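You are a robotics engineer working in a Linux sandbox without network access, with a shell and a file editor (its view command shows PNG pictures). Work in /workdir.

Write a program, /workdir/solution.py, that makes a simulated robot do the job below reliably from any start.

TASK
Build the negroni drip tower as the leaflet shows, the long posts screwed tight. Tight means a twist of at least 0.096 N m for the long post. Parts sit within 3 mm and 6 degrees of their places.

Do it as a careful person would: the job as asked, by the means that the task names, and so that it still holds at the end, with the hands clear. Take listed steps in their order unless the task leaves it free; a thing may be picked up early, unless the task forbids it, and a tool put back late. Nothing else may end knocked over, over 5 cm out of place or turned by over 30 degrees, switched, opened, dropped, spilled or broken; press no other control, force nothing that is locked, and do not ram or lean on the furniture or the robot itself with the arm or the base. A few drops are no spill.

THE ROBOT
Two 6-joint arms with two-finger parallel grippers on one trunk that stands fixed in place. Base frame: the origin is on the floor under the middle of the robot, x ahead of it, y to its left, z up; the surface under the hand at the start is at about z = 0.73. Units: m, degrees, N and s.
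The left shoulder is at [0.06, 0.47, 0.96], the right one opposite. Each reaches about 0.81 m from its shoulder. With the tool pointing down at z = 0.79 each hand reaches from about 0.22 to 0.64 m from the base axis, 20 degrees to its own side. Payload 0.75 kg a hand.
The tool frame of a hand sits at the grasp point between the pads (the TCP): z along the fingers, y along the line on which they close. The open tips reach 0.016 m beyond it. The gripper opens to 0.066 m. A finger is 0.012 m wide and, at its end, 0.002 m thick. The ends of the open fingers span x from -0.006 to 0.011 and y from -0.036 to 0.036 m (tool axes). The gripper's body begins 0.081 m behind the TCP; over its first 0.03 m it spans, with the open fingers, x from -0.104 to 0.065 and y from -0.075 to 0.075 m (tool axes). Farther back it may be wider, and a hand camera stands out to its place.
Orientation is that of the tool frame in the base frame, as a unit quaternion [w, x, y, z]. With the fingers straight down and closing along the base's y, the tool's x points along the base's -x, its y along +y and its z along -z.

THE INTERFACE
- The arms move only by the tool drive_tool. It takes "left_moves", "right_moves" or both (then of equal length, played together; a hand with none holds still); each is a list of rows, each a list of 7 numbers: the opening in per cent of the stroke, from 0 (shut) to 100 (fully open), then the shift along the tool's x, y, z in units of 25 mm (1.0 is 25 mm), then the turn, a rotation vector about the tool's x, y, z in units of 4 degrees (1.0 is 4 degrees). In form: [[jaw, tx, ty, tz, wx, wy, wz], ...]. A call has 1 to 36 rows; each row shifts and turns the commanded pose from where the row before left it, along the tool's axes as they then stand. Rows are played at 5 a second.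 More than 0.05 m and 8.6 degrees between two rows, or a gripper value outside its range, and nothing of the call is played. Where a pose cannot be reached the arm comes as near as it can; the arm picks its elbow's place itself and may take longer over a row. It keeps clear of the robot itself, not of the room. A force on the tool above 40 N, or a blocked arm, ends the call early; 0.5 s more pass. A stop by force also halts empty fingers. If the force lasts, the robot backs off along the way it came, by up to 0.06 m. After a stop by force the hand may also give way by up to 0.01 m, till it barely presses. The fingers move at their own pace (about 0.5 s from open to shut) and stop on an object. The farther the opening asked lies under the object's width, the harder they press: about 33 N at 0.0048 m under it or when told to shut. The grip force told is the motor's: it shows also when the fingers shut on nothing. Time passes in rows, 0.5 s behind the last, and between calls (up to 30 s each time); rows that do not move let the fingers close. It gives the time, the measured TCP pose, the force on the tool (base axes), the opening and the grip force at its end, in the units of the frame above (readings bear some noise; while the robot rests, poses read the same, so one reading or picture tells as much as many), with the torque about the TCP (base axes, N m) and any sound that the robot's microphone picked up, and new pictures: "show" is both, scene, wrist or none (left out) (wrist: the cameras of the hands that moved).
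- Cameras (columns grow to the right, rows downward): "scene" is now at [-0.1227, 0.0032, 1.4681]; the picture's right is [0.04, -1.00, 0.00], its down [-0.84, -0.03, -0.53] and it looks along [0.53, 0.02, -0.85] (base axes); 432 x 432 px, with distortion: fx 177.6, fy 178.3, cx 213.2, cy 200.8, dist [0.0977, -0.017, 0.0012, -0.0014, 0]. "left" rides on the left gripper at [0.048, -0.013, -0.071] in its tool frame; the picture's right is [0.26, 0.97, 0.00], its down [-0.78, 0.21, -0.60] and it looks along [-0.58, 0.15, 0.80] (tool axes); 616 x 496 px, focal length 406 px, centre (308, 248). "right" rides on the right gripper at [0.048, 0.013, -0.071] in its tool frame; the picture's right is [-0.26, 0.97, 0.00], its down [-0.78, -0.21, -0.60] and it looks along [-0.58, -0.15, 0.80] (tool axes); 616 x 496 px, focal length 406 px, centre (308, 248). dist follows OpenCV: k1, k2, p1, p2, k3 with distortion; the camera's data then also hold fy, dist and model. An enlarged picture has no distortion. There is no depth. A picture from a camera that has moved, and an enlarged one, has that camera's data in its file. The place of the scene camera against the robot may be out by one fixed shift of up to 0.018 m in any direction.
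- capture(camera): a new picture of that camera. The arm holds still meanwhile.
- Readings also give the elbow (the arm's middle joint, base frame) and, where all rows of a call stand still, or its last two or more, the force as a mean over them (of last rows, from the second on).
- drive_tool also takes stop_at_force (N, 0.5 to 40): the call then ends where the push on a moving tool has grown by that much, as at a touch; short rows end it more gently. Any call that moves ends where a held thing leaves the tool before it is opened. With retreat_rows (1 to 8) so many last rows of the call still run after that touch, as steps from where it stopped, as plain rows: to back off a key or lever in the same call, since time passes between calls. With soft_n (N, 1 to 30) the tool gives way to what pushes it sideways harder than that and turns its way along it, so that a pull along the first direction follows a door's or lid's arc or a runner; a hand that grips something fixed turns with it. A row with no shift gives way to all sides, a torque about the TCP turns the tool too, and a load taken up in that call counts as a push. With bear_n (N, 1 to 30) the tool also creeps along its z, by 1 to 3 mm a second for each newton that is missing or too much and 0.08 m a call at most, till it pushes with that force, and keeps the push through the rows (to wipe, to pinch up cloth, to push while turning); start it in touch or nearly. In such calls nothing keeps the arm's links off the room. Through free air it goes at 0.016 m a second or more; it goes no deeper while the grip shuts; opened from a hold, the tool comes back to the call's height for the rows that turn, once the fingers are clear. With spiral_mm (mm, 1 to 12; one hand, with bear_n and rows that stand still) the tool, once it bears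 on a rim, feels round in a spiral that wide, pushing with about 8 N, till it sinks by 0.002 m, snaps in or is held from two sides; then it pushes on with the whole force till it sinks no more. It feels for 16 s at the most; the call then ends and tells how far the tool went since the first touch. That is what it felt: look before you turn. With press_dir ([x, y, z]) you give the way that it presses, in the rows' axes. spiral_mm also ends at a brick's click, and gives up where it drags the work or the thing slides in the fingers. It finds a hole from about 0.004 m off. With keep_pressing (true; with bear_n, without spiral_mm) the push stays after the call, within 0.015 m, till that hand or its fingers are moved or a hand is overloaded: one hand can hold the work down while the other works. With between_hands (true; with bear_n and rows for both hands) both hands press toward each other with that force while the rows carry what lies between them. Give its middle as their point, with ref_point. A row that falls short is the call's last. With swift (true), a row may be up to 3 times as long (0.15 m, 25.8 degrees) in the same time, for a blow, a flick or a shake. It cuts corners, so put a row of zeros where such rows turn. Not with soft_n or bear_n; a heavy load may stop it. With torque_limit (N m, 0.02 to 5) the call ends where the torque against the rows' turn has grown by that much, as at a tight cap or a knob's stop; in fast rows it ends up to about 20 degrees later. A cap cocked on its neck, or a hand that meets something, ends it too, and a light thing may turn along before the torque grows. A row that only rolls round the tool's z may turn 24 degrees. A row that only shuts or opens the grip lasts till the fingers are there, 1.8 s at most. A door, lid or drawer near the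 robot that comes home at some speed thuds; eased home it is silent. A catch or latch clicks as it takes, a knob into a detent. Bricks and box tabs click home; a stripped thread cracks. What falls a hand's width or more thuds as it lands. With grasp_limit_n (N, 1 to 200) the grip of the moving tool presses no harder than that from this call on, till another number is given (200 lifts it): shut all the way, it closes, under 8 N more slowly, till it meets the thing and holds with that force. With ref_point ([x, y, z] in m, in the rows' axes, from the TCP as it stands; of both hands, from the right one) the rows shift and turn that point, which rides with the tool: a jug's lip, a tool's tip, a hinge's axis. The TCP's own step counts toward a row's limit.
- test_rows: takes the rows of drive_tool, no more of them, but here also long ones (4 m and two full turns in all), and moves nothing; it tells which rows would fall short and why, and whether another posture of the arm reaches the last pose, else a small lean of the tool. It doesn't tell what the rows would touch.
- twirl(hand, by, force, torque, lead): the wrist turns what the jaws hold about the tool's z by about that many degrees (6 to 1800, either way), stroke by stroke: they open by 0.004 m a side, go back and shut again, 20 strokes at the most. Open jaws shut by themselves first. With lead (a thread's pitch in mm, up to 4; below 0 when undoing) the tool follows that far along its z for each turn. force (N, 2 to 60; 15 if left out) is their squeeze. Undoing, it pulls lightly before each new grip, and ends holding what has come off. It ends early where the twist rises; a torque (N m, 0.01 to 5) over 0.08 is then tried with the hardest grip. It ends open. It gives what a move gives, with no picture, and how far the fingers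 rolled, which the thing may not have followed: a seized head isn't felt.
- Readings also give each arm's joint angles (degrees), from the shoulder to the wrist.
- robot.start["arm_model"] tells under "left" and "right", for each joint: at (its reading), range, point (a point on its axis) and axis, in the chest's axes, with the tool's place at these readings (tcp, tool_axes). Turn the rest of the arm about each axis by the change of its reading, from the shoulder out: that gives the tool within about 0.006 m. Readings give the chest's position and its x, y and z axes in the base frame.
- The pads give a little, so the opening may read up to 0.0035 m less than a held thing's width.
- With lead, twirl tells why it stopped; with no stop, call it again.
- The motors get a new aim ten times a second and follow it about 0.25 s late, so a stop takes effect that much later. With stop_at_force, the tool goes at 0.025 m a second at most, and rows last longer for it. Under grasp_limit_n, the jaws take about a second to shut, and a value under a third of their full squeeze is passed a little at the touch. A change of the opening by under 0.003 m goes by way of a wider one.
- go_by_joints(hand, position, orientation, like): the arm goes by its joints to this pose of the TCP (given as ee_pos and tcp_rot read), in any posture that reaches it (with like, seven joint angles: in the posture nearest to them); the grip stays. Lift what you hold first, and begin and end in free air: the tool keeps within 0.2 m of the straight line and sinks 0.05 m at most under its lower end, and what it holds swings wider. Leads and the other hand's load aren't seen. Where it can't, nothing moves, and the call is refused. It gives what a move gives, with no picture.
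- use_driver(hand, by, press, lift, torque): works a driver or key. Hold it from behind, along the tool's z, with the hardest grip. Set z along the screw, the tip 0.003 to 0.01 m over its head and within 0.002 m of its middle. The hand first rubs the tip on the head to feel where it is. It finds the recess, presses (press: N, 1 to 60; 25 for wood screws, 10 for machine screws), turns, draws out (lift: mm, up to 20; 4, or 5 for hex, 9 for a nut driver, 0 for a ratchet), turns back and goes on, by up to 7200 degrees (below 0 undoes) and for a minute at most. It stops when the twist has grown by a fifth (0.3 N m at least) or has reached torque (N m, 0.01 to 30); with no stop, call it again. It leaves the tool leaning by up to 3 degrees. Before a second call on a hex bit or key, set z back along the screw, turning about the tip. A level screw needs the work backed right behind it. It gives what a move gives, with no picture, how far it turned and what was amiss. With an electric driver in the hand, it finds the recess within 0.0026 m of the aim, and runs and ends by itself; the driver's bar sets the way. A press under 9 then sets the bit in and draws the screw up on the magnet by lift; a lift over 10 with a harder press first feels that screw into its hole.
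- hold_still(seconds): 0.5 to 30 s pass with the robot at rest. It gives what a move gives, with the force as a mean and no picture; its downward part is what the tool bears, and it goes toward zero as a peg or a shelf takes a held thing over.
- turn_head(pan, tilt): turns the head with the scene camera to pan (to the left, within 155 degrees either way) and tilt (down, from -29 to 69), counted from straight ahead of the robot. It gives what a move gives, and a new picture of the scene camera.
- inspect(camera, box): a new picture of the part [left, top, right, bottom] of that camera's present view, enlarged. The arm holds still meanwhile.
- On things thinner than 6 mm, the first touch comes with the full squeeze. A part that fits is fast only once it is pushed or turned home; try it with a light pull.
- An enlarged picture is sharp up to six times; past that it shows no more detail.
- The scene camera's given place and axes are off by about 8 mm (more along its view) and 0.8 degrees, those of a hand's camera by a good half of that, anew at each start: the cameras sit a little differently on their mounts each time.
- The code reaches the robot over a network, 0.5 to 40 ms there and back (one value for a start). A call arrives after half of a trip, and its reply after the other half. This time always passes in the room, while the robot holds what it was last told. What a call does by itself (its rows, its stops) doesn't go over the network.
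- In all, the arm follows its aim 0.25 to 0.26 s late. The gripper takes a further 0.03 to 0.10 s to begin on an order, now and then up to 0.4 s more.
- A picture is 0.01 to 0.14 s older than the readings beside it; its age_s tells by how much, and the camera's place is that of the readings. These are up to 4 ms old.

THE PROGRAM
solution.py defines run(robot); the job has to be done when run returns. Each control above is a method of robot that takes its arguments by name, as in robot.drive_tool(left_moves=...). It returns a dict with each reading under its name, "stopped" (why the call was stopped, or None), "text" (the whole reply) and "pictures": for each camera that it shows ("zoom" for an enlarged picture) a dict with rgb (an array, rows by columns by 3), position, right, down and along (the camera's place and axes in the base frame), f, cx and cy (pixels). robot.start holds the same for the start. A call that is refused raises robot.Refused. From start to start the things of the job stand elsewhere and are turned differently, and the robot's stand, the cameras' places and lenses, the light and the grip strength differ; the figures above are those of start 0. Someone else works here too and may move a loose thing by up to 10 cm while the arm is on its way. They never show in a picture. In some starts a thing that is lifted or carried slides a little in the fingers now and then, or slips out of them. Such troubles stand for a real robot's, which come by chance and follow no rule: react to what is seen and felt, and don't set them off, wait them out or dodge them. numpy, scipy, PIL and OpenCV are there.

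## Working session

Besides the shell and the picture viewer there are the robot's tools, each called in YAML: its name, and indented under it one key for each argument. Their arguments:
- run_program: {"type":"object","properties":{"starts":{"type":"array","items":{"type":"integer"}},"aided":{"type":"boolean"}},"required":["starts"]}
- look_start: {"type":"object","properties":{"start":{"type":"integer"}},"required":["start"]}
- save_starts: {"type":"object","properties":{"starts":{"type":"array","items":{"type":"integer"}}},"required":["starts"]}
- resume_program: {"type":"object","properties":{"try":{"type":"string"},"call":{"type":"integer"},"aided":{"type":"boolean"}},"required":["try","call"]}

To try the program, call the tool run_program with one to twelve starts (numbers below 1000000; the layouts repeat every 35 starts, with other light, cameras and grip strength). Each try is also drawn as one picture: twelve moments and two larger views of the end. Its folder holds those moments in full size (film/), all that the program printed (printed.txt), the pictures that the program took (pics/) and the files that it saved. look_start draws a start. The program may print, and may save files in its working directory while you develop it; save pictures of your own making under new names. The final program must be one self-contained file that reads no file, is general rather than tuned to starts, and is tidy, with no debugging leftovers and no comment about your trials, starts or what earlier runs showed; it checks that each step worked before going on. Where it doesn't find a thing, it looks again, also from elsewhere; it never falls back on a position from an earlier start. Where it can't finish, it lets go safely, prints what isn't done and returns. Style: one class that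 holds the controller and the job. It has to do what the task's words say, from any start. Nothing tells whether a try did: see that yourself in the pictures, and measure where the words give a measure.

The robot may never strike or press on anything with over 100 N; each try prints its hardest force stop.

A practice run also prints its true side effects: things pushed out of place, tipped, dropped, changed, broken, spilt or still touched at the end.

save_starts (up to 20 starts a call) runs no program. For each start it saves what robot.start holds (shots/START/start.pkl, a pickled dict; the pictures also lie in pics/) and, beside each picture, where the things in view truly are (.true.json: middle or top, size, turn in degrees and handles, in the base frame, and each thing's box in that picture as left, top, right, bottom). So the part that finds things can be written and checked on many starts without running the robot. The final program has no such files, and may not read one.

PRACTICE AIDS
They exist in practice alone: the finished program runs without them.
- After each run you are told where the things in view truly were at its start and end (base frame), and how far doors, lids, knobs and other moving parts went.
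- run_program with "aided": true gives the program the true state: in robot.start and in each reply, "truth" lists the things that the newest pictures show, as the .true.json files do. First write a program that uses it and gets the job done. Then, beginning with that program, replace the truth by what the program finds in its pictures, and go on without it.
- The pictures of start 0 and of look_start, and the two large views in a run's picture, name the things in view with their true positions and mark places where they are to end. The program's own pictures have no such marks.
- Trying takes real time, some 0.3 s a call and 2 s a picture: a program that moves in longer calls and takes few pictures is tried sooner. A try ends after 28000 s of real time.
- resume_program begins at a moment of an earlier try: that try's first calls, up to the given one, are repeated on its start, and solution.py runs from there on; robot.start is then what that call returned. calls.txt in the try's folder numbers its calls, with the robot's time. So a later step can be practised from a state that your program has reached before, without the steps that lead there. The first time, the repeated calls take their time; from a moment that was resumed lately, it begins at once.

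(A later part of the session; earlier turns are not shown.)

```bash
cd /workdir && grep "^R\|twist \|^!!" runs/031_start6/log.txt | cut -c1-170
```

```text
R   45 q  106 tw  0.011 sq 18 gap 19.8 F [ 1.9 -2.7  0.1] base [346.  13.] -90.0 post -1.0 824.0 0 in tool [-1.  -0.9 -3.1] old
R   45 q   61 tw  0.064 sq 18 gap 19.8 F [ 3.7 -3.6  0.5] base [346.  13.] -90.0 post -1.0 824.0 0 in tool [-1.6 -0.3 -3. ] old
R   45 q   16 tw  0.004 sq 18 gap 19.8 F [ 1.9 -1.4  0.4] base [346.  13.] -90.0 post -1.0 824.0 0 in tool [-1.5  0.5 -3.2] old
R   45 q  -29 tw  0.029 sq 18 gap 19.8 F [ 4.5 -5.  -0.1] base [346.  13.] -90.0 post -1.0 824.0 0 in tool [-0.7  1.  -3.5] old
R   45 q  -74 tw  0.098 sq 18 gap 19.8 F [0.1 1.3 0.1] base [346.  13.] -90.0 post -1.0 824.0 0 in tool [ 0.   0.8 -3.6] old
R   45 q -119 tw  0.017 sq 18 gap 19.8 F [ 1.5 -0.7  0. ] base [346.  13.] -90.0 post -1.0 824.0 0 in tool [ 0.4  0.3 -3.7] old
R   31 q -150 tw  0.014 sq 18 gap 19.8 F [0.6 0.7 0.2] base [346.  13.] -90.0 post -1.0 824.0 0 in tool [ 0.6 -0.2 -3.8] old
R -301 q  150 tw  0.039 sq  0 gap 37.6 F [ 5.8 -8.5 -2.4] base [346.  13.] -90.0 post -1.0 824.0 0 in tool [-0.8 -0.3 -3.2] old
R   45 q  106 tw  0.057 sq 18 gap 19.8 F [ 1.6 -2.9 -0.2] base [346.  13.] -90.0 post -1.0 824.0 0 in tool [-0.8 -0.5 -5.2] old
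R   45 q   61 tw  0.008 sq 18 gap 19.8 F [ 4.9 -6.4  0.7] base [346.  13.] -90.0 post -1.0 824.0 0 in tool [-1.3 -0.2 -5.2] old
R   45 q   16 tw  0.048 sq 18 gap 19.8 F [ 2.1 -3.4 -0.4] base [346.  13.] -90.0 post -1.0 824.0 0 in tool [-1.1  0.2 -5.3] old
R   45 q  -29 tw  0.061 sq 18 gap 19.8 F [ 3.  -3.4  0.6] base [346.  13.] -90.0 post -1.0 824.0 0 in tool [-0.7  0.6 -5.3] old
R   45 q  -74 tw  0.026 sq 18 gap 19.8 F [ 2.9 -4.4 -0.1] base [346.  13.] -90.0 post -1.0 824.0 0 in tool [-0.1  0.5 -5.4] old
R   45 q -119 tw -0.008 sq 18 gap 19.8 F [ 3.5 -5.3 -0.6] base [346.  13.] -90.0 post -1.0 824.0 0 in tool [ 0.2  0.3 -5.5] old
R   31 q -150 tw  0.049 sq 18 gap 19.8 F [ 0.1 -0.9 -0.1] base [346.  13.] -90.0 post -1.0 824.0 0 in tool [ 0.3 -0.1 -5.9] old
R -300 q  149 tw -0.041 sq  0 gap 38.0 F [ 0.8 -1.1 -3.4] base [346.  13.] -90.0 post -1.0 824.0 0 in tool [ 0.5 -0.9 -4.9] old
R   45 q  105 tw  0.021 sq 19 gap 19.8 F [ 4.4 -7.9 -0.3] base [346.  14.] -90.0 post -1.0 824.0 0 in tool [ 1.4 -1.6 -7. ] old
R   45 q   60 tw  0.023 sq 18 gap 19.8 F [ 3.4 -5.2 -1. ] base [345.  15.] -89.0 post -1.0 824.0 0 in tool [-1.6 -2.1 -7.2] old
R   45 q   15 tw  0.042 sq 18 gap 19.8 F [ 3.7 -6.  -1.4] base [345.  15.] -89.0 post -1.0 824.0 0 in tool [-2.7  0.5 -7.2] old
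R   45 q  -30 tw  0.057 sq 19 gap 19.8 F [ 4.4 -7.4 -0.9] base [345.  15.] -89.0 post -1.0 824.0 0 in tool [-0.9  3.1 -7.1] old
R   45 q  -74 tw  0.053 sq 18 gap 19.8 F [ 2.  -5.5 -0.7] base [345.  15.] -89.0 post -1.0 824.0 0 in tool [ 1.9  3.8 -7.5] old
R   45 q -120 tw  0.021 sq 19 gap 19.8 F [ 1.8 -0.7 -0.4] base [346.  16.] -90.0 post -1.0 824.0 0 in tool [ 2.4  2.6 -7.5] old
R   30 q -150 tw -0.023 sq 18 gap 19.8 F [ 0.9 -2.6  0.2] base [347.  16.] -91.0 post -1.0 824.0 0 in tool [ 2.8  2.1 -7.7] old
R -300 q  150 tw -0.009 sq  0 gap 38.0 F [ 0.8 -2.1 -2.5] base [347.  16.] -91.0 post -1.0 824.0 0 in tool [ 3.5 -1.4 -6.8] old
R   45 q  106 tw  0.015 sq 18 gap 19.8 F [ 0.7 -1.8 -1.8] base [347.  16.] -91.0 post -1.0 824.0 0 in tool [ 1.7 -1.8 -5.5] old
R   45 q   61 tw  0.012 sq 19 gap 19.8 F [-3.2  2.3 -3.1] base [347.  16.] -90.0 post -1.0 824.0 0 in tool [-0.7 -3.  -5.5] old
R   45 q   16 tw  0.041 sq 19 gap 19.8 F [-0.4  0.6  0.3] base [347.  16.] -91.0 post -1.0 824.0 0 in tool [-2.4 -2.  -5.5] old
R   45 q  -29 tw -0.016 sq 19 gap 19.8 F [ 1.4 -2.2 -0.7] base [347.  16.] -91.0 post -1.0 824.0 0 in tool [-3.3 -0.3 -5.4] old
R   45 q  -74 tw  0.049 sq 19 gap 19.8 F [ 2.8 -3.9 -0.4] base [347.  16.] -91.0 post -1.0 824.0 0 in tool [-2.7  1.7 -5.5] old
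R   45 q -120 tw -0.035 sq 18 gap 19.8 F [-0.5  0.8 -1.8] base [347.  16.] -91.0 post -1.0 824.0 0 in tool [-0.9  2.7 -5.8] old
R   30 q -150 tw  0.019 sq 19 gap 19.8 F [ 0.6 -2.3  0.2] base [347.  16.] -91.0 post -1.0 824.0 0 in tool [ 0.5  2.5 -5.9] old
R -300 q  149 tw -0.063 sq  0 gap 38.0 F [-0.7  1.  -3.4] base [347.  16.] -91.0 post -1.0 824.0 0 in tool [ 2.7  0.9 -4.3] old
R   45 q  105 tw  0.001 sq 18 gap 19.8 F [ 3.3 -6.5 -0.3] base [347.  16.] -91.0 post -1.0 824.0 0 in tool [ 1.5 -1.5 -6. ] old
R   45 q   60 tw  0.026 sq 19 gap 19.8 F [ 4.9 -6.9 -0.3] base [347.  16.] -91.0 post -1.0 824.0 0 in tool [ 0.  -3.2 -6.2] old
R   45 q   15 tw  0.060 sq 19 gap 19.8 F [ 2.8 -4.  -0.1] base [347.  16.] -91.0 post -1.0 824.0 0 in tool [-2.5 -2.7 -6.2] old
R   45 q  -30 tw -0.018 sq 18 gap 19.8 F [-3.1  5.6 -0.3] base [347.  16.] -91.0 post -1.0 824.0 0 in tool [-4.  -0.7 -6.3] old
R   45 q  -74 tw  0.065 sq 18 gap 19.8 F [ 0.7 -1.2  0.2] base [347.  16.] -91.0 post -1.0 824.0 0 in tool [-3.2  1.9 -6.4] old
R   45 q -119 tw  0.165 sq 15 gap 19.8 F [-1.4  1.4 -1.8] base [347.  16.] -91.0 post -1.0 824.0 0 in tool [-1.3  3.3 -6.2] old
R    3 q -122 tw  0.089 sq 16 gap 19.8 F [-1.7  2.7  0.2] base [347.  16.] -91.0 post -1.0 824.0 0 in tool [-0.8  3.2 -6.2] old
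R    3 q -125 tw  0.159 sq 16 gap 19.8 F [ 0.1 -2.2  0. ] base [347.  16.] -91.0 post -1.0 824.0 0 in tool [-0.8  3.2 -6.1] old
R    3 q -128 tw  0.158 sq 16 gap 19.8 F [ 2.1 -3.   0.3] base [347.  16.] -91.0 post -1.0 824.0 0 in tool [-0.9  3.6 -6. ] old
R    3 q -132 tw -0.000 sq 16 gap 19.8 F [-1.5  3.7 -0.1] base [347.  16.] -91.0 post -1.0 824.0 0 in tool [-0.3  3.6 -5.9] old
R    3 q -134 tw  0.108 sq 15 gap 19.8 F [ 2.1 -2.   0.1] base [347.  16.] -91.0 post -1.0 824.0 0 in tool [-0.6  3.5 -5.9] old
R   16 q -150 tw  0.084 sq 16 gap 19.8 F [-1.6  1.5 -0.4] base [347.  16.] -91.0 post -1.0 824.0 0 in tool [ 0.4  3.3 -5.8] old
R -301 q  150 tw -0.018 sq  0 gap 38.0 F [ 2.6 -2.9 -2.7] base [347.  16.] -91.0 post -1.0 824.0 0 in tool [ 2.4  1.3 -4.9] old
R   45 q  106 tw  0.132 sq 16 gap 19.8 F [-2.7  2.1  0.3] base [347.  16.] -91.0 post -1.0 824.0 0 in tool [ 0.9 -1.9 -4.4] old
R    3 q  103 tw  0.110 sq 16 gap 19.8 F [-2.1  2.7 -0.4] base [347.  16.] -91.0 post -1.0 824.0 0 in tool [ 0.5 -2.  -4.3] old
R    3 q  100 tw  0.106 sq 16 gap 19.8 F [ 1.7 -5.3  0.5] base [347.  16.] -91.0 post -1.0 824.0 0 in tool [ 0.2 -1.9 -4.3] old
R    3 q   97 tw  0.125 sq 16 gap 19.8 F [ 0.8 -3.7  0.6] base [347.  16.] -91.0 post -1.0 824.0 0 in tool [-0.4 -2.2 -4.4] old
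R    3 q   94 tw  0.086 sq 16 gap 19.5 F [ 0.7 -2.5  1.4] base [347.  16.] -91.0 post -1.0 824.0 0 in tool [-1.1 -2.2 -4.4] old
R    3 q   91 tw  0.059 sq 15 gap 19.5 F [ 0.1 -2.6  2.6] base [347.  16.] -91.0 post -1.0 824.0 0 in tool [-1.9 -2.2 -4.2] old
R   45 q   46 tw  0.105 sq 16 gap 15.2 F [-2.1  1.3  0.2] base [353.  15.] -94.0 post -1.0 824.0 0 in tool [-2.  -2.9 -4.5] old
R    3 q   43 tw  0.135 sq 15 gap 15.2 F [-3.5  4.8  0.9] base [353.  15.] -94.0 post -1.0 824.0 0 in tool [-2.4 -3.3 -4.5] old
R    3 q   40 tw  0.128 sq 17 gap 14.9 F [-0.2  0.3  0.9] base [353.  15.] -94.0 post -1.0 824.0 0 in tool [-2.  -3.5 -4.4] old
R    3 q   37 tw  0.146 sq 16 gap 14.5 F [-4.1  5.5  0. ] base [354.  15.] -94.0 post -1.0 824.0 0 in tool [-2.3 -4.1 -4.7] old
R    3 q   34 tw  0.089 sq 15 gap 13.5 F [-0.1 -0.1  0.9] base [354.  15.] -95.0 post -1.0 824.0 0 in tool [-2.2 -4.9 -4.4] old
R    3 q   31 tw  0.128 sq 16 gap 12.9 F [-0.1  1.5  2.4] base [355.  15.] -95.0 post -1.0 824.0 0 in tool [-1.9 -5.4 -4.5] old
R    2 q   29 tw  0.072 sq 13 gap 11.9 F [-0.5  2.   0.8] base [356.  14.] -95.0 post -1.0 824.0 0 in tool [-1.9 -6.  -4.4] old
R    2 q   27 tw  0.102 sq 24 gap  0.0 F [ 1.9 -1.4  3.3] base [359.  12.] -97.0 post -1.0 824.0 0 in tool [-1.5 -6.5 -4.5] old
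  twist 0.111 [350.8 18.7 730.0 y90 t0.1]
R -124 q  148 tw -0.191 sq  1 gap 38.6 F [ 2.6 -5.3 -3. ] base [362.  31.] -90.0 post 22.0 819.0 0 in tool [111.5  -8.7   5.2] 
R   45 q  106 tw  0.110 sq 22 gap 19.8 F [-4.5  5.1  2.1] base [363.  33.] -89.0 post 23.0 819.0 0 in tool [103.1 -77.7  -2.3] 
R    3 q  103 tw  0.163 sq 23 gap 19.8 F [-2.7  2.3  2.5] base [363.  33.] -89.0 post 23.0 819.0 0 in tool [ 99.5 -82.5  -2.6] 
R    3 q  101 tw  0.237 sq 22 gap 19.8 F [-2.4  2.2  3.4] base [363.  33.] -89.0 post 23.0 819.0 0 in tool [ 95.6 -87.1  -2.8] 
R    3 q   97 tw  0.053 sq 22 gap 19.5 F [-6.1  6.6  2. ] base [363.  33.] -89.0 post 23.0 819.0 0 in tool [ 88.8 -93.8  -2.7] 
R    3 q   94 tw  0.124 sq 21 gap 19.1 F [-5.6  6.   4.2] base [363.  33.] -89.0 post 23.0 819.0 0 in tool [ 83.  -98.5  -2.7] 
R    3 q   91 tw  0.078 sq 20 gap 19.1 F [-5.   4.9  3.1] base [363.  33.] -89.0 post 23.0 819.0 0 in tool [  77.3 -103.1   -2.5] 
R    2 q   89 tw  0.161 sq 21 gap 19.1 F [-6.7  8.   3.3] base [363.  33.] -89.0 post 23.0 819.0 0 in tool [  73.7 -105.5   -3.3] 
R    2 q   86 tw  0.021 sq 21 gap 18.8 F [-5.8  4.4  5.9] base [363.  33.] -89.0 post 23.0 819.0 0 in tool [  68.2 -109.    -3.3] 
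  twist 0.112 [364.9 32.9 730.0 y90 t0.1]
R  -64 q  149 tw  0.007 sq  0 gap 38.0 F [-0.4  1.8  1.4] base [363.  33.] -89.0 post 23.0 819.0 0 in tool [126.4  12.9  -2.5] 
R   45 q  106 tw  0.160 sq 28 gap 19.5 F [ 4.8 -6.4  0.5] base [363.  33.] -89.0 post 23.0 819.0 0 in tool [109.7 -76.6  -2.3] 
R    3 q  104 tw  0.231 sq 28 gap 19.5 F [ 3.8 -4.3 -0.5] base [363.  33.] -89.0 post 23.0 819.0 0 in tool [106.5 -81.3  -2.1] 
R    3 q  101 tw  0.205 sq 28 gap 19.5 F [ 6.6 -8.1  0.7] base [363.  33.] -89.0 post 23.0 819.0 0 in tool [102.3 -86.6  -2. ] 
R    3 q   97 tw  0.228 sq 28 gap 19.5 F [  8.2 -10.4  -0.3] base [363.  33.] -89.0 post 23.0 819.0 0 in tool [ 97.9 -91.7  -1.9] 
R    3 q   94 tw  0.197 sq 28 gap 19.5 F [ 5.  -6.6 -0.7] base [363.  33.] -89.0 post 23.0 819.0 0 in tool [ 92.9 -96.7  -1.6] 
R    3 q   91 tw  0.169 sq 28 gap 19.5 F [ 5.9 -8.2 -0.6] base [363.  33.] -89.0 post 23.0 819.0 0 in tool [  88.3 -101.2   -1.6] 
R    2 q   89 tw  0.178 sq 28 gap 19.5 F [ 8.5 -8.6 -0.4] base [363.  33.] -89.0 post 23.0 819.0 0 in tool [  84.6 -104.1   -1.4] 
R    2 q   87 tw  0.089 sq 28 gap 19.5 F [ 3.3 -4.2 -1.6] base [363.  33.] -89.0 post 23.0 819.0 0 in tool [  79.6 -107.9   -1.2] 
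  twist 0.178 [367.0 35.1 730.0 y91 t0.1]
```

```bash
cd /workdir && wc -l src/*.py && cat src/a_geometry.py src/b_sight.py
```

```text
   434 src/a_geometry.py
   415 src/b_sight.py
   195 src/c_motion.py
   290 src/d_hands.py
   329 src/e_survey.py
   125 src/f_plans.py
   295 src/g_job.py
     4 src/z_run.py
  2087 total
"""Builds the negroni drip tower.

Lengths are in millimetres and angles in radians unless a name says otherwise.
Poses are 4 x 4 matrices. One Kalman filter holds the errors of the arms and
cameras together with the poses of all things; it is fed by fitting the outlines
of the known shapes to the pictures.
"""
import itertools
from copy import copy
from types import SimpleNamespace as Record

import cv2
import numpy as np
from scipy.linalg import block_diag
from scipy.spatial import ConvexHull
from scipy.spatial.transform import Rotation

DEG = np.pi / 180
TABLE = 730.0
SIDE = {"left": -1, "right": 1}
OTHER = {"left": "right", "right": "left"}
UP = np.array([0.0, 0.0, 1.0])
WORKSPACE = np.array([*itertools.product((190, 820), (-690, 560), (TABLE, TABLE + 60)), (880, 0, TABLE + 280)])
EDGE, BRIGHT_LINE, DARK_LINE = range(3)
LINE_WIDTH, CLOSE_UP, TILE = 1.5, 2.3, 0.22
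BACK, LIFT, HOVER = 58.0, 36.0, 22.0
IN_HAND = [0.3 * DEG, 1.0 * DEG, 0.3 * DEG, 0.8, 0.25, 0.8]
SLID = [0.6 * DEG, 11 * DEG, 0.6 * DEG, 3.0, 0.3, 3.5]
CREPT, PUSHED = [0, 0, 0.3 * DEG, 0.5, 0.5, 0], [0, 0, 3 * DEG, 7, 7, 0]
JITTER = [0.06 * DEG] * 3 + [0.2] * 3
MODEL_ERROR = [0.1 * DEG] * 3 + [0.12] * 3


# ---------------------------------------------------------------- geometry

def pose(rotation=np.eye(3), position=(0, 0, 0)):
    result = np.eye(4)
    result[:3, :3], result[:3, 3] = rotation, position
    return result


def shift(x=0.0, y=0.0, z=0.0):
    return pose(position=(x, y, z))


def turn(axis, angle):
    """A rotation about the x, y or z axis (0, 1, 2)."""
    i, j = (axis + 1) % 3, (axis + 2) % 3
    result = np.eye(4)
    result[i, i] = result[j, j] = np.cos(angle)
    result[j, i] = np.sin(angle)
    result[i, j] = -result[j, i]
    return result


def nudge(vector):
    """The pose given by a rotation vector and a shift."""
    return pose(cv2.Rodrigues(np.asarray(vector[:3], float))[0], vector[3:])


def inverse(frame):
    return pose(frame[:3, :3].T, -frame[:3, :3].T @ frame[:3, 3])


def apply(frame, points):
    return np.asarray(points) @ frame[:3, :3].T + frame[:3, 3]


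def adjoint(frame):
    """Turns a small nudge in this frame's axes into a twist of the world."""
    rotation, (x, y, z) = frame[:3, :3], frame[:3, 3]
    result = np.zeros((6, 6))
    result[:3, :3] = result[3:, 3:] = rotation
    result[3:, :3] = np.array([[0, -z, y], [z, 0, -x], [-y, x, 0]]) @ rotation
    return result


def rotation_between(a, b):
    """The rotation vector, in world axes, that takes pose a to pose b."""
    return Rotation.from_matrix(b[:3, :3] @ a[:3, :3].T).as_rotvec()


def between(a, b, part):
    step = Rotation.from_rotvec(rotation_between(a, b) * part).as_matrix()
    return pose(step @ a[:3, :3], a[:3, 3] + part * (b[:3, 3] - a[:3, 3]))


def norm(vectors):
    return np.linalg.norm(vectors, axis=-1)


def unit(vectors):
    return vectors / np.maximum(norm(vectors), 1e-9)[..., None]


def wrap(angle, period=2 * np.pi):
    return (angle + period / 2) % period - period / 2


def yaw_of(frame):
    return np.arctan2(frame[1, 0], frame[0, 0])


def tilt_of(frame):
    return np.arccos(np.clip(frame[2, 2], -1, 1))


def cloud(points):
    """Points with the ball that holds them."""
    centre = (points.min(0) + points.max(0)) / 2
    return Record(points=points, centre=centre, radius=norm(points - centre).max())


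def hull(points):
    """A convex body: its corners, their ball and its bounding planes."""
    points = np.array(points, float)
    outside = ConvexHull(points)
    body = cloud(points[outside.vertices])
    body.planes = np.unique(outside.equations.round(4), axis=0)
    return body


def surround(clouds):
    return Record(clouds=clouds, centres=np.array([c.centre for c in clouds]), radii=np.array([c.radius for c in clouds]))


def body_gaps(body, frame, around):
    """Distances from a convex body at this pose to the clouds near it; the first is the least."""
    near = norm(around.centres - apply(frame, body.centre)) < around.radii + body.radius + 60
    normals = body.planes[:, :3] @ frame[:3, :3].T
    limits = (body.planes[:, 3] - normals @ frame[:3, 3])[:, None]
    return sorted((normals @ around.clouds[n].points.T + limits).max(0).min() for n in np.flatnonzero(near)) or [99.0]


def cuboid(xs, ys, zs):
    return hull(list(itertools.product(xs, ys, zs)))


# ---------------------------------------------------------------- the arms

REACH = 199.7
SHOULDER = {hand: shift(60, -470 * side, 960) for hand, side in SIDE.items()}
JOINT_LOW = np.array([-100, -95, 24, -115, 14, -168]) * DEG
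JOINT_HIGH = np.array([100, 68, 165, 115, 120, 168]) * DEG
PARKED = np.array([-5, -21, 114, 0, 87, 0]) * DEG
LEVERS = np.array([520, 520, 400, 150, 210, 100])
OPEN = 66.0
PAD_X, PAD_TIP = 3.5, 16.0
FINGERS = [hull([(x, side * y, z) for z, xs, ys in ((16, (-2, 9), (0, 2)), (-35, (-22, 23), (3, 24.5)),
                                                    (-50, (-27, 28), (5, 28)), (-72, (-19, 20), (7, 29)))
                 for x in xs for y in ys]) for side in (-1, 1)]
HAND = [hull([(x, y, z) for z, xs in ((-71, (-19, 20)), (-81, (-30, 30)), (-114, (-30, 30))) for x in xs for y in (-76, 76)]),
        cuboid((-104, -30), (-25, 25), (-140, -79)), cuboid((30, 63), (-28, 28), (-100, -66)),
        cuboid((-32, 32), (-38, 38), (-215, -114))]
FOREARM = cuboid((-32, 32), (-42, 42), (-25, 325))
UPPER_ARM = cuboid((-35, 90), (-50, 50), (0, 335))
PLATE_FRONT, PLATE_TOP = 180.0, 835.0
PLATE = cuboid((-100, PLATE_FRONT), (-600, 600), (790, PLATE_TOP))
CAMERA_ON_HAND = {hand: turn(2, side * 14.85 * DEG) @ shift(49.7, 0, -71) @ turn(1, -36.64 * DEG) @ turn(2, np.pi / 2)
                  for hand, side in SIDE.items()}


def links(hand, q):
    """The frames behind each of the six joints; the last is the tool's."""
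    side = SIDE[hand]
    steps = (SHOULDER[hand] @ turn(2, side * q[0]), turn(1, q[1]), shift(60, 0, 300) @ turn(1, q[2]),
             shift(z=300) @ turn(2, side * q[3]), turn(1, q[4]), shift(z=REACH) @ turn(2, side * q[5]))
    return list(itertools.accumulate(steps, np.matmul))


def joints_for(hand, tool):
    """Joint angles, elbow up, that come as near to this tool pose as the arm's length allows."""
    side = SIDE[hand]
    wrist = tool[:3, 3] - REACH * tool[:3, 2] - SHOULDER[hand][:3, 3]
    upper, lower, crank = np.hypot(60, 300), 300.0, np.arctan2(60, 300)
    bend = np.arccos(np.clip((wrist @ wrist - upper ** 2 - lower ** 2) / (2 * upper * lower), -1, 1))
    bearing = np.arctan2(wrist[1], wrist[0])
    line = np.arctan2(np.hypot(wrist[0], wrist[1]), wrist[2])
    shoulder = line - np.arctan2(lower * np.sin(bend), upper + lower * np.cos(bend)) - crank
    rest = (turn(2, bearing) @ turn(1, shoulder + bend + crank)).T @ tool
    return np.array([side * bearing, shoulder, bend + crank, side * np.arctan2(rest[1, 2], rest[0, 2]),
                     np.arccos(np.clip(rest[2, 2], -1, 1)), side * np.arctan2(rest[2, 1], -rest[2, 0])])


def from_shoulder(hand, points):
    """The level distance and the bearing of points from an arm's shoulder."""
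    x, y, _ = (points - SHOULDER[hand][:3, 3]).T
    return np.hypot(x, y), np.arctan2(y, x)


def joint_lag(q):
    """How far each joint comes to rest from its command after moving down (first row) or up."""
    reach = 306 * np.sin(q[1] + 0.2) + 300 * np.sin(q[1] + q[2]) + 50 * np.sin(q[1] + q[2] + q[4])
    return np.array([[0.12, 0.0043 * reach - 0.15, 0.95, 0.24, 0.3, 0.08],
                     [-0.13, 0.0006 * reach - 0.03, 0.03, -0.2, -0.24, -0.1]]) * DEG


def joint_room(q):
    """How far the nearest joint is from the end of its usable range."""
    return min((q - JOINT_LOW).min(), (JOINT_HIGH - q).min())


def opening_for(width):
    return min(width + 15, OPEN)


# ---------------------------------------------------------------- shapes

GRID = 0.25


def turned(profile, creases=(), bands=(), rims=(), shoulder=(), frame=np.eye(4)):
    """A solid of revolution with its visible circles (radius, height).

    Glass has painted bands, rims that show from afar as dark lines on the near side or all round,
    and perhaps a shoulder whose contour shows from above.
    """
    profile = np.array(profile, float)
    radius, height = profile.max(0)
    section = np.vstack([profile, profile[::-1] * (-1, 1)])
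    filled = np.zeros((int((height + 16) / GRID), int((radius + 16) / GRID)), np.uint8)
    cv2.fillPoly(filled, [np.round((section + 8) / GRID).astype(np.int32)], 1)
    field = (cv2.distanceTransform(1 - filled, cv2.DIST_L2, 3) - cv2.distanceTransform(filled, cv2.DIST_L2, 3)) * GRID
    return Record(round=True, profile=profile, creases=creases, bands=bands, rims=rims, shoulder=shoulder,
                  field=field, frame=frame)


def board(length, width, height, holes=(), frame=np.eye(4)):
    """A box lying along x, with holes (x, radius, chamfer) along its middle line."""
    return Record(round=False, size=np.array([length, width, height], float), holes=holes, bands=(), frame=frame)


def ring(radius, height, step, x=0.0):
    angles = np.linspace(0, 2 * np.pi, max(10, int(2 * np.pi * radius / step)), endpoint=False)
    cos, sin = np.cos(angles), np.sin(angles)
    return np.c_[x + radius * cos, radius * sin, 0 * cos + height], np.c_[-sin, cos, 0 * cos]


def stroke(start, end, step):
    start, end = np.array(start, float), np.array(end, float)
    count = max(1, int(norm(end - start) / step))
    parts = (np.arange(count)[:, None] + 0.5) / count
    return start + parts * (end - start), np.tile(unit(end - start), (count, 1))


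def turned_edges(piece, eye, step, close):
    """Yields points, tangents and the look of the piece's edges, as seen from the eye."""
    profile, glass = piece.profile, bool(piece.bands)
    normals = unit(np.diff(profile, axis=0)[:, ::-1] * (1, -1))
    distance, bearing = np.hypot(eye[0], eye[1]), np.arctan2(eye[1], eye[0])

    def facing(normal, points):
        outward = unit(points * (1, 1, 0))
        return ((normal[0] * outward + normal[1] * UP) * unit(eye - points)).sum(1)

    def near_side(radius, height, whole=False):
        points, tangents = ring(radius, height, step)
        near = (facing((1, 0), points) > 0) | whole
        return points[near], tangents[near]

    side_on = eye[2] - profile[:, 1].max() / 2 < 0.45 * distance
    end_on = distance - profile[:, 0].max() < 0.24 * (eye[2] - 30)
    for radius, height in () if end_on and piece.shoulder else piece.bands:
        for depth in (0, 2) if close else (1.0 if side_on else 0.5,):
            yield *near_side(radius, height - depth), EDGE if close else BRIGHT_LINE
    for radius, height, whole in piece.rims if not close else ():
        yield *near_side(radius, height, whole and not side_on), DARK_LINE
    for radius, height in piece.creases if close or not glass else ():
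        yield *ring(radius, height, step), EDGE
    for k, ((r0, z0), (r1, z1), normal) in enumerate(zip(profile, profile[1:], normals)):
        if r0 > 0 and not glass and (r0, z0) not in piece.creases or end_on and (r0, z0) in piece.shoulder:
            points, tangents = ring(r0, z0, step)
            outline = facing(normals[k - 1], points) * facing(normal, points) < 0
            yield points[outline], tangents[outline], EDGE
        if normal[0] > 0.3 and z1 - z0 > 2.5 and (not glass or side_on or close and z1 > 25):
            cosine = (r0 - normal[1] / normal[0] * (eye[2] - z0)) / max(distance, 1e-6)
            spacing = step * (1.5 if glass and not side_on else 0.7)
            for angle in bearing + np.arccos(cosine) * np.array([-1, 1]) if abs(cosine) < 1 else ():
                cos, sin = np.cos(angle), np.sin(angle)
                yield *stroke((r0 * cos, r0 * sin, z0), (r1 * cos, r1 * sin, z1), spacing), EDGE


def board_edges(piece, eye, step, close):
    length, width, height = piece.size
    corners = np.array([(1, 1), (-1, 1), (-1, -1), (1, -1)]) * (length / 2, width / 2)
    seen = [eye[1] > width / 2, eye[0] < -length / 2, eye[1] < -width / 2, eye[0] > length / 2]
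    for k in range(4):
        a, b = corners[k], corners[(k + 1) % 4]
        yield *stroke((*a, height), (*b, height), step * min(1, 1.5 * norm(b - a) / length)), EDGE
        if seen[k]:
            yield *stroke((*a, 0), (*b, 0), 2 * step), EDGE
        if seen[k] != seen[k - 1]:
            yield *stroke((*a, 0), (*a, height), step), EDGE
    for x, radius, chamfer in piece.holes if eye[2] > height else ():
        yield *ring(radius + chamfer, height, step * (1.6 if radius > 15 else 0.5 if close else 0.7), x), EDGE


def distance_to(piece, points):
    """Signed distance from points (in the piece's frame) to the piece; only small values are exact."""
    if piece.round:
        rows, columns = piece.field.shape
        row = np.clip((points[..., 2] + 8) / GRID + 0.5, 0, rows - 1).astype(int)
        column = np.minimum((np.hypot(points[..., 0], points[..., 1]) + 8) / GRID + 0.5, columns - 1).astype(int)
        return piece.field[row, column]
    result = (np.abs(points - (0, 0, piece.size[2] / 2)) - piece.size / 2).max(-1)
    for x, radius, _ in piece.holes:
        result = np.maximum(result, radius - np.hypot(points[..., 0] - x, points[..., 1]))
    return result


def skin(piece, step=5.0):
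    """Points spread over the piece's outside."""
    if piece.round:
        top = int(piece.profile[:, 1].argmax()) + 2
        outer = piece.profile[:top]
        levels = [a + t * (b - a) for a, b in zip(outer, outer[1:])
                  for t in np.linspace(0, 1, int(norm(b - a) / step) + 1, endpoint=False)] + [outer[-1]]
        points = np.vstack([ring(radius, height, step)[0] for radius, height in levels])
    else:
        spacing = step * (1.4 if piece.size.max() < 260 else 3)
        axes = [np.linspace(0, 1, int(size / spacing) + 2) for size in piece.size]
        grid = np.array(list(itertools.product(*axes)))
        points = (grid[((grid == 0) | (grid == 1)).any(1)] - (0.5, 0.5, 0)) * piece.size
    return apply(piece.frame, points)


def shape(material, *pieces, grips=()):
    """A thing's shape. A grip is (width, lowest height for the fingertips, top of the gripped band)."""
    result, first = cloud(np.vstack([skin(piece) for piece in pieces])), pieces[0]
    result.pieces, result.grips, result.height = pieces, grips, result.points[:, 2].max()
    result.material, result.round, result.glass = material, first.round, material == "glass"
    result.size_error = 0.2 / (grips[0][0] if grips else 2 * result.radius)
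    local = apply(inverse(first.frame), result.points)
    face = result.points if first.round else result.points[(local[:, 2] > first.size[2] - 0.1)
                                                           & (distance_to(first, local - UP) < 0)]
    if material == "steel":
        face = np.vstack([ring(radius, result.height - sunk, 4)[0] for radius, sunk in ((24, 0), (9, 7), (4, 7))])
< truncated lines 348-611 >
...vot = apply(thing.frame, thing.shape.centre) if pivot is None else pivot
        ways = adjoint(inverse(thing.frame) @ shift(*pivot)) * deviations
        self.covariance[np.ix_(thing.index, thing.index)] += ways @ ways.T

    def saved(self):
        return self.mean.copy(), self.covariance.copy(), {name: copy(thing) for name, thing in self.things.items()}

    def restore(self, state):
        self.mean, self.covariance = state[0].copy(), state[1].copy()
        for name, thing in state[2].items():
            vars(self.things[name]).update(vars(thing))

    def locate(self, name):
        """The true pose of a hand's tool or of a thing, and how it twists with the unknowns."""
        change = np.zeros((6, len(self.mean)))
        if name is None:
            return np.eye(4), change
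        if name in SIDE:
            return self.locate_tool(name, self.arms[name].q)
        thing = self.things[name]
        parent, change = self.locate(thing.parent)
        change[:, thing.index] = adjoint(parent @ thing.frame)
        return parent @ thing.frame @ nudge(self.mean[thing.index]), change

    def stand_error(self, hand):
        """The small motion by which a whole arm sits off its given place."""
        return SHOULDER[hand] @ nudge(self.mean[self.arms[hand].stand]) @ inverse(SHOULDER[hand])

    def locate_tool(self, hand, q):
        arm, side, stand = self.arms[hand], SIDE[hand], self.stand_error(hand)
        frames = [stand @ frame for frame in links(hand, q + self.mean[arm.offsets])]
        change = np.zeros((6, len(self.mean)))
        for index, frame, axis in zip(arm.offsets, frames, (2, 1, 1, 2, 1, 2)):
            change[:, index] = adjoint(frame)[:, axis] * (side if axis == 2 else 1)
        change[:, arm.stand] = adjoint(SHOULDER[hand])
        change[:, arm.jitter] = adjoint(frames[-1])
        return frames[-1] @ nudge(self.mean[arm.jitter]), change

    def where(self, name):
        return self.locate(name)[0]

    def locate_camera(self, camera, q=None):
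        if camera == "scene":
            nominal, change, index = self.scene.given, self.locate(None)[1], self.scene.mount
        else:
            tool, change = self.locate_tool(camera, self.arms[camera].q if q is None else q)
            nominal, index = tool @ CAMERA_ON_HAND[camera], self.arms[camera].mount
        change[:, index] = adjoint(nominal)
        return nominal @ nudge(self.mean[index]), change

    def take(self, reply):
        """Takes over the readings of a reply, and gives views of its pictures."""
        for hand, arm in self.arms.items():
            if hand + "_ee_pos" in reply:
                rotation = Rotation.from_quat(np.roll(reply[hand + "_tcp_rot"], -1)).as_matrix()
                arm.read = pose(rotation, 1000 * np.array(reply[hand + "_ee_pos"]))
                arm.q = joints_for(hand, arm.read)
                arm.gap, arm.squeeze = 1000 * reply[hand + "_finger_gap"], reply[hand + "_finger_force"]
                arm.force, arm.torque = np.array(reply[hand + "_force"]), np.array(reply[hand + "_torque"])
        return {camera: self.view_of(camera, picture) for camera, picture in reply.get("pictures", {}).items()
                if camera != "zoom"}

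    def view_of(self, camera, picture):
        axes = Rotation.from_matrix(np.array([picture[key] for key in ("right", "down", "along")]).T).as_matrix()
        if camera == "scene":
            self.scene.given = pose(axes, 1000 * np.array(picture["position"]))
        else:
            arm = self.arms[camera]
            arm.read = pose(axes @ CAMERA_ON_HAND[camera][:3, :3].T, arm.read[:3, 3])
            arm.q = joints_for(camera, arm.read)
        return Record(camera=camera, rgb=picture["rgb"], image=colours(picture["rgb"]), f=picture["f"],
                      centre=np.array([picture["cx"], picture["cy"]]) - 0.5)

    # ------------------------------------------------------------ fitting shapes to pictures

    def bodies(self, hand, q=None, gap=None):
        """The convex bodies of an arm with their frames: fingers, hand, forearm, upper arm."""
        arm = self.arms[hand]
        q, gap = arm.q if q is None else q, arm.gap if gap is None else gap
        stand = self.stand_error(hand)
        frames = [stand @ frame for frame in links(hand, q + self.mean[arm.offsets])]
        tool = frames[-1]
        return ([(finger, tool @ shift(y=side * gap / 2)) for finger, side in zip(FINGERS, (-1, 1))]
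                + [(body, tool) for body in HAND] + [(FOREARM, frames[3] @ shift(z=-300)), (UPPER_ARM, frames[1])])

    def screened(self, eye, points, name):
        """Which points of a thing lie behind the thing itself, and which behind other things."""
        by_itself, by_others = np.zeros(len(points), bool), behind(PLATE, eye, points, 3.0)
        rays = unit(eye - points)
        for other, thing in self.things.items():
            if thing.shape.glass or thing.lost and other != name:
                continue
            frame, result = self.where(other), by_itself if other == name else by_others
            offset = apply(frame, thing.shape.centre) - points
            nearest = (offset * rays).sum(1)
            radius = thing.shape.radius + 1
            close = ~result & (nearest > -radius) & (norm(offset - nearest[:, None] * rays) < radius)
            if close.any():
                first = np.maximum(nearest[close] - radius, 0.9 if other == name else 3.0)
                depths = first[:, None] + np.linspace(0, 1, 56) ** 1.3 * (nearest[close] + radius - first)[:, None]
                probes = points[close, None] + depths[..., None] * rays[close, None]
                for piece in thing.shape.pieces:
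                    inside = distance_to(piece, apply(inverse(frame @ piece.frame), probes)).min(1)
                    result[close] |= inside < (-0.4 if other == name else 0.4)
        return by_itself, by_others

    def hidden(self, view, eye, points, name):
        """The same, with the arms among the other things."""
        by_itself, by_others = self.screened(eye, points, name)
        for hand in SIDE:
            own = hand == view.camera
            for body, frame in self.bodies(hand)[:2 if own else None]:
                back = inverse(frame)
                by_others |= behind(body, apply(back, eye), apply(back, points), 1.0 if own else 3.0)
        return by_itself, by_others

    def in_view(self, view, name):
        shape = self.things[name].shape
        camera = self.locate_camera(view.camera)[0]
        local = apply(inverse(camera) @ self.where(name), shape.points[::7])
        pixels = project(view, np.eye(4), local)
        return ((pixels > 0) & (pixels < view.image.shape[1::-1]) & (local[:, 2:] > 20)).all(1).sum() > 2

    def outline(self, view, name, occlusion=True):
        """Points on the visible edges of a thing, in its own frame, with their tangents."""
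        thing, camera = self.things[name], self.locate_camera(view.camera)[0]
        frame, eye = self.where(name), camera[:3, 3]
        scale = view.f / norm(apply(frame, thing.shape.centre) - eye)
        step = max(3.0 / scale, thing.shape.radius / 28, 1.2)
        parts = []
        for piece in thing.shape.pieces:
            edges = turned_edges if piece.round else board_edges
            for points, tangents, look in edges(piece, apply(inverse(frame @ piece.frame), eye), step, scale > CLOSE_UP):
                parts.append(np.c_[apply(piece.frame, points), tangents @ piece.frame[:3, :3].T,
                                   np.full(len(points), look)])
        parts, share = np.vstack(parts), 1.0
        if occlusion:
            world = apply(frame, parts[:, :3])
            pixels = project(view, camera, world)
            keep = (pixels > 3).all(1) & (pixels < np.array(view.image.shape[1::-1]) - 4).all(1)
            by_itself, by_others = self.hidden(view, eye, world, name)
            keep &= ((world - eye) @ camera[:3, 2] > 20) & ~by_itself & ~by_others
            parts, share = parts[keep], keep.sum() / max((~by_itself).sum(), 1)
        return Record(name=name, points=parts[:, :3], tangents=parts[:, 3:6], looks=parts[:, 6].astype(int),
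                      scale=scale, share=share)

    def trace(self, view, outline):
        """An outline's pixels and normals, their motion with a nudge of the thing, and that nudge's unknowns."""
        camera, camera_change = self.locate_camera(view.camera)
        frame, change = self.locate(outline.name)
        relative = inverse(camera) @ frame
        local = apply(relative, outline.points)
        lens = np.zeros((len(local), 2, 3))
        lens[:, 0, 0] = lens[:, 1, 1] = 1
        lens[:, :, 2] = -local[:, :2] / local[:, 2:]
        lens = lens * (view.f / local[:, 2])[:, None, None] @ relative[:3, :3]
        tangents = unit(np.einsum("nij,nj->ni", lens, outline.tangents))
        arms = outline.points - self.things[outline.name].shape.centre
        motion = np.concatenate([np.cross(arms[:, None], lens), lens], axis=2)
        centre = frame @ shift(*self.things[outline.name].shape.centre)
        return Record(pixels=local[:, :2] / local[:, 2:] * view.f + view.centre, normals=tangents[:, ::-1] * (1, -1),
                      motion=motion, change=adjoint(inverse(centre)) @ (change - camera_change),
                      eye=apply(inverse(centre), camera[:3, 3]))

    def search(self, view, outlines, most):
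        """Moves the estimate, within its uncertainty and so many pixels, to where the outlines best meet the picture's edges."""
        traces = [self.trace(view, outline) for outline in outlines]
        change = np.vstack([trace.change for trace in traces])
        variances, ways = np.linalg.eigh(change @ self.covariance @ change.T)
        ways = ways[:, variances > 1e-12] / np.sqrt(variances[variances > 1e-12])
        states = self.covariance @ change.T @ ways
        stride = 1 + sum(len(outline.points) for outline in outlines) // 400
        moves = np.vstack([trace.motion @ (trace.change @ states) for trace in traces])[::stride]
        pixels = np.vstack([trace.pixels for trace in traces])[::stride]
        planes = np.concatenate([map_index(trace.normals, outline.looks)
                                 for trace, outline in zip(traces, outlines)])[::stride]
        _, sizes, axes = np.linalg.svd(moves.reshape(-1, moves.shape[2]) / np.sqrt(len(moves)), full_matrices=False)
        if sizes[0] < 0.7:
            return
        axes, sizes = axes[sizes > 0.3], sizes[sizes > 0.3]
        axes, sizes = axes * np.minimum(most / sizes, 1)[:, None], np.minimum(sizes, most)
        moves, states = (moves @ axes.T).astype(np.float32), states @ axes.T
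        margin = 3.5 * norm(sizes) + 20
        low = np.maximum(pixels.min(0) - margin, 0).astype(int)
        high = np.minimum(pixels.max(0) + margin, view.image.shape[1::-1]).astype(int)
        maps = edge_maps(view.image[low[1]:high[1], low[0]:high[0]], min(outlines[0].scale, CLOSE_UP), planes.max() // 8 + 1)
        radius = 2.0 ** np.clip(np.round(np.log2(sizes[0] / 5)), 0, 3)
        guesses = self.random.normal(size=(int(np.clip(400 * sizes[0], 1000, 9000)), len(sizes))) * 1.25
        guesses[0] = 0
        while radius >= 1:
            field = np.pad(spread(maps, radius), ((0, 0), (1, 1), (1, 1)))
            for reach in (1.0, 0.6, 0.35):
                at = (pixels - low + 1.5).astype(np.float32) + np.tensordot(guesses.astype(np.float32), moves, (1, 2))
                at = np.clip(at, 0, high - low + 1).astype(np.int32)
                scores = field[planes, at[..., 1], at[..., 0]].mean(1) - 0.003 * (guesses ** 2).sum(1)
                best = guesses[np.argsort(-scores)[:int(20 * radius)]]
                steps = self.random.normal(size=(900, len(sizes))) * np.minimum(reach * radius * 1.3 / sizes, 0.7)
                guesses = np.vstack([best, best[self.random.integers(len(best), size=900)] + steps])
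            radius /= 2
        self.mean = self.mean + states @ best[0]

    def refine(self, view, outlines, prior, window):
        """One step of the filter from the edges near the outlines. Gives the covariance and each one's support."""
        changes, weights, pulls, support = [], [], [], {}
        for outline in outlines:
            trace = self.trace(view, outline)
            offsets, strength = find_edges(view.image, trace.pixels, trace.normals, outline.looks,
                                           outline.scale, window + int(outline.scale / 3))
            tolerance = max(0.3 * window, 0.25 * outline.scale)
            weight = np.clip((strength - 0.025) / 0.05, 0, 1) / (1 + (offsets / tolerance) ** 2) ** 2
            support[outline.name] = np.mean((strength > 0.04) & (np.abs(offsets) < max(1.1, 0.45 * outline.scale)))
            weight *= min(1.0, 80 / len(weight)) / max(0.6, 0.2 * outline.scale) ** 2
            rows = np.einsum("ni,nij->nj", trace.normals, trace.motion)
            information = rows.T @ (rows * weight[:, None])
            depth_error = np.r_[0, 0, 0, trace.eye * self.things[outline.name].shape.size_error]
            floor = np.linalg.inv(np.eye(6) + information @ (np.diag(np.square(MODEL_ERROR)) + np.outer(depth_error, depth_error)))
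            changes.append(trace.change)
            weights.append(floor @ information)
            pulls.append(floor @ rows.T @ (weight * offsets))
        change, weight = np.vstack(changes), block_diag(*weights)
        gain = self.covariance @ change.T @ np.linalg.inv(np.eye(len(change))
                                                          + weight @ change @ self.covariance @ change.T)
        self.mean = prior + gain @ (np.concatenate(pulls) + weight @ change @ (self.mean - prior))
        covariance = self.covariance - gain @ weight @ change @ self.covariance
        return (covariance + covariance.T) / 2, support

    def observe(self, view, names, least=0.42, most=99.0):
        """Fits things to a view together. Gives their support: None where too little of them can be seen."""
        prior = self.mean.copy()

        def outlines_of(names):
            outlines = (self.outline(view, name) for name in names if self.in_view(view, name))
            return [outline for outline in outlines if len(outline.points) >= 22]

        outlines = outlines_of(names)
        result = dict.fromkeys(names)
        if outlines:
            self.search(view, outlines, most)
            outlines = outlines_of(names)
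        while outlines:
            for window in (3, 3, 2, 2):
                covariance, support = self.refine(view, outlines, prior, window)
            result.update(support)
            if min(support.values()) >= least:
                self.covariance = covariance
                return result
            outlines = [outline for outline in outlines if support[outline.name] >= least]
        self.mean = prior
        return result
```

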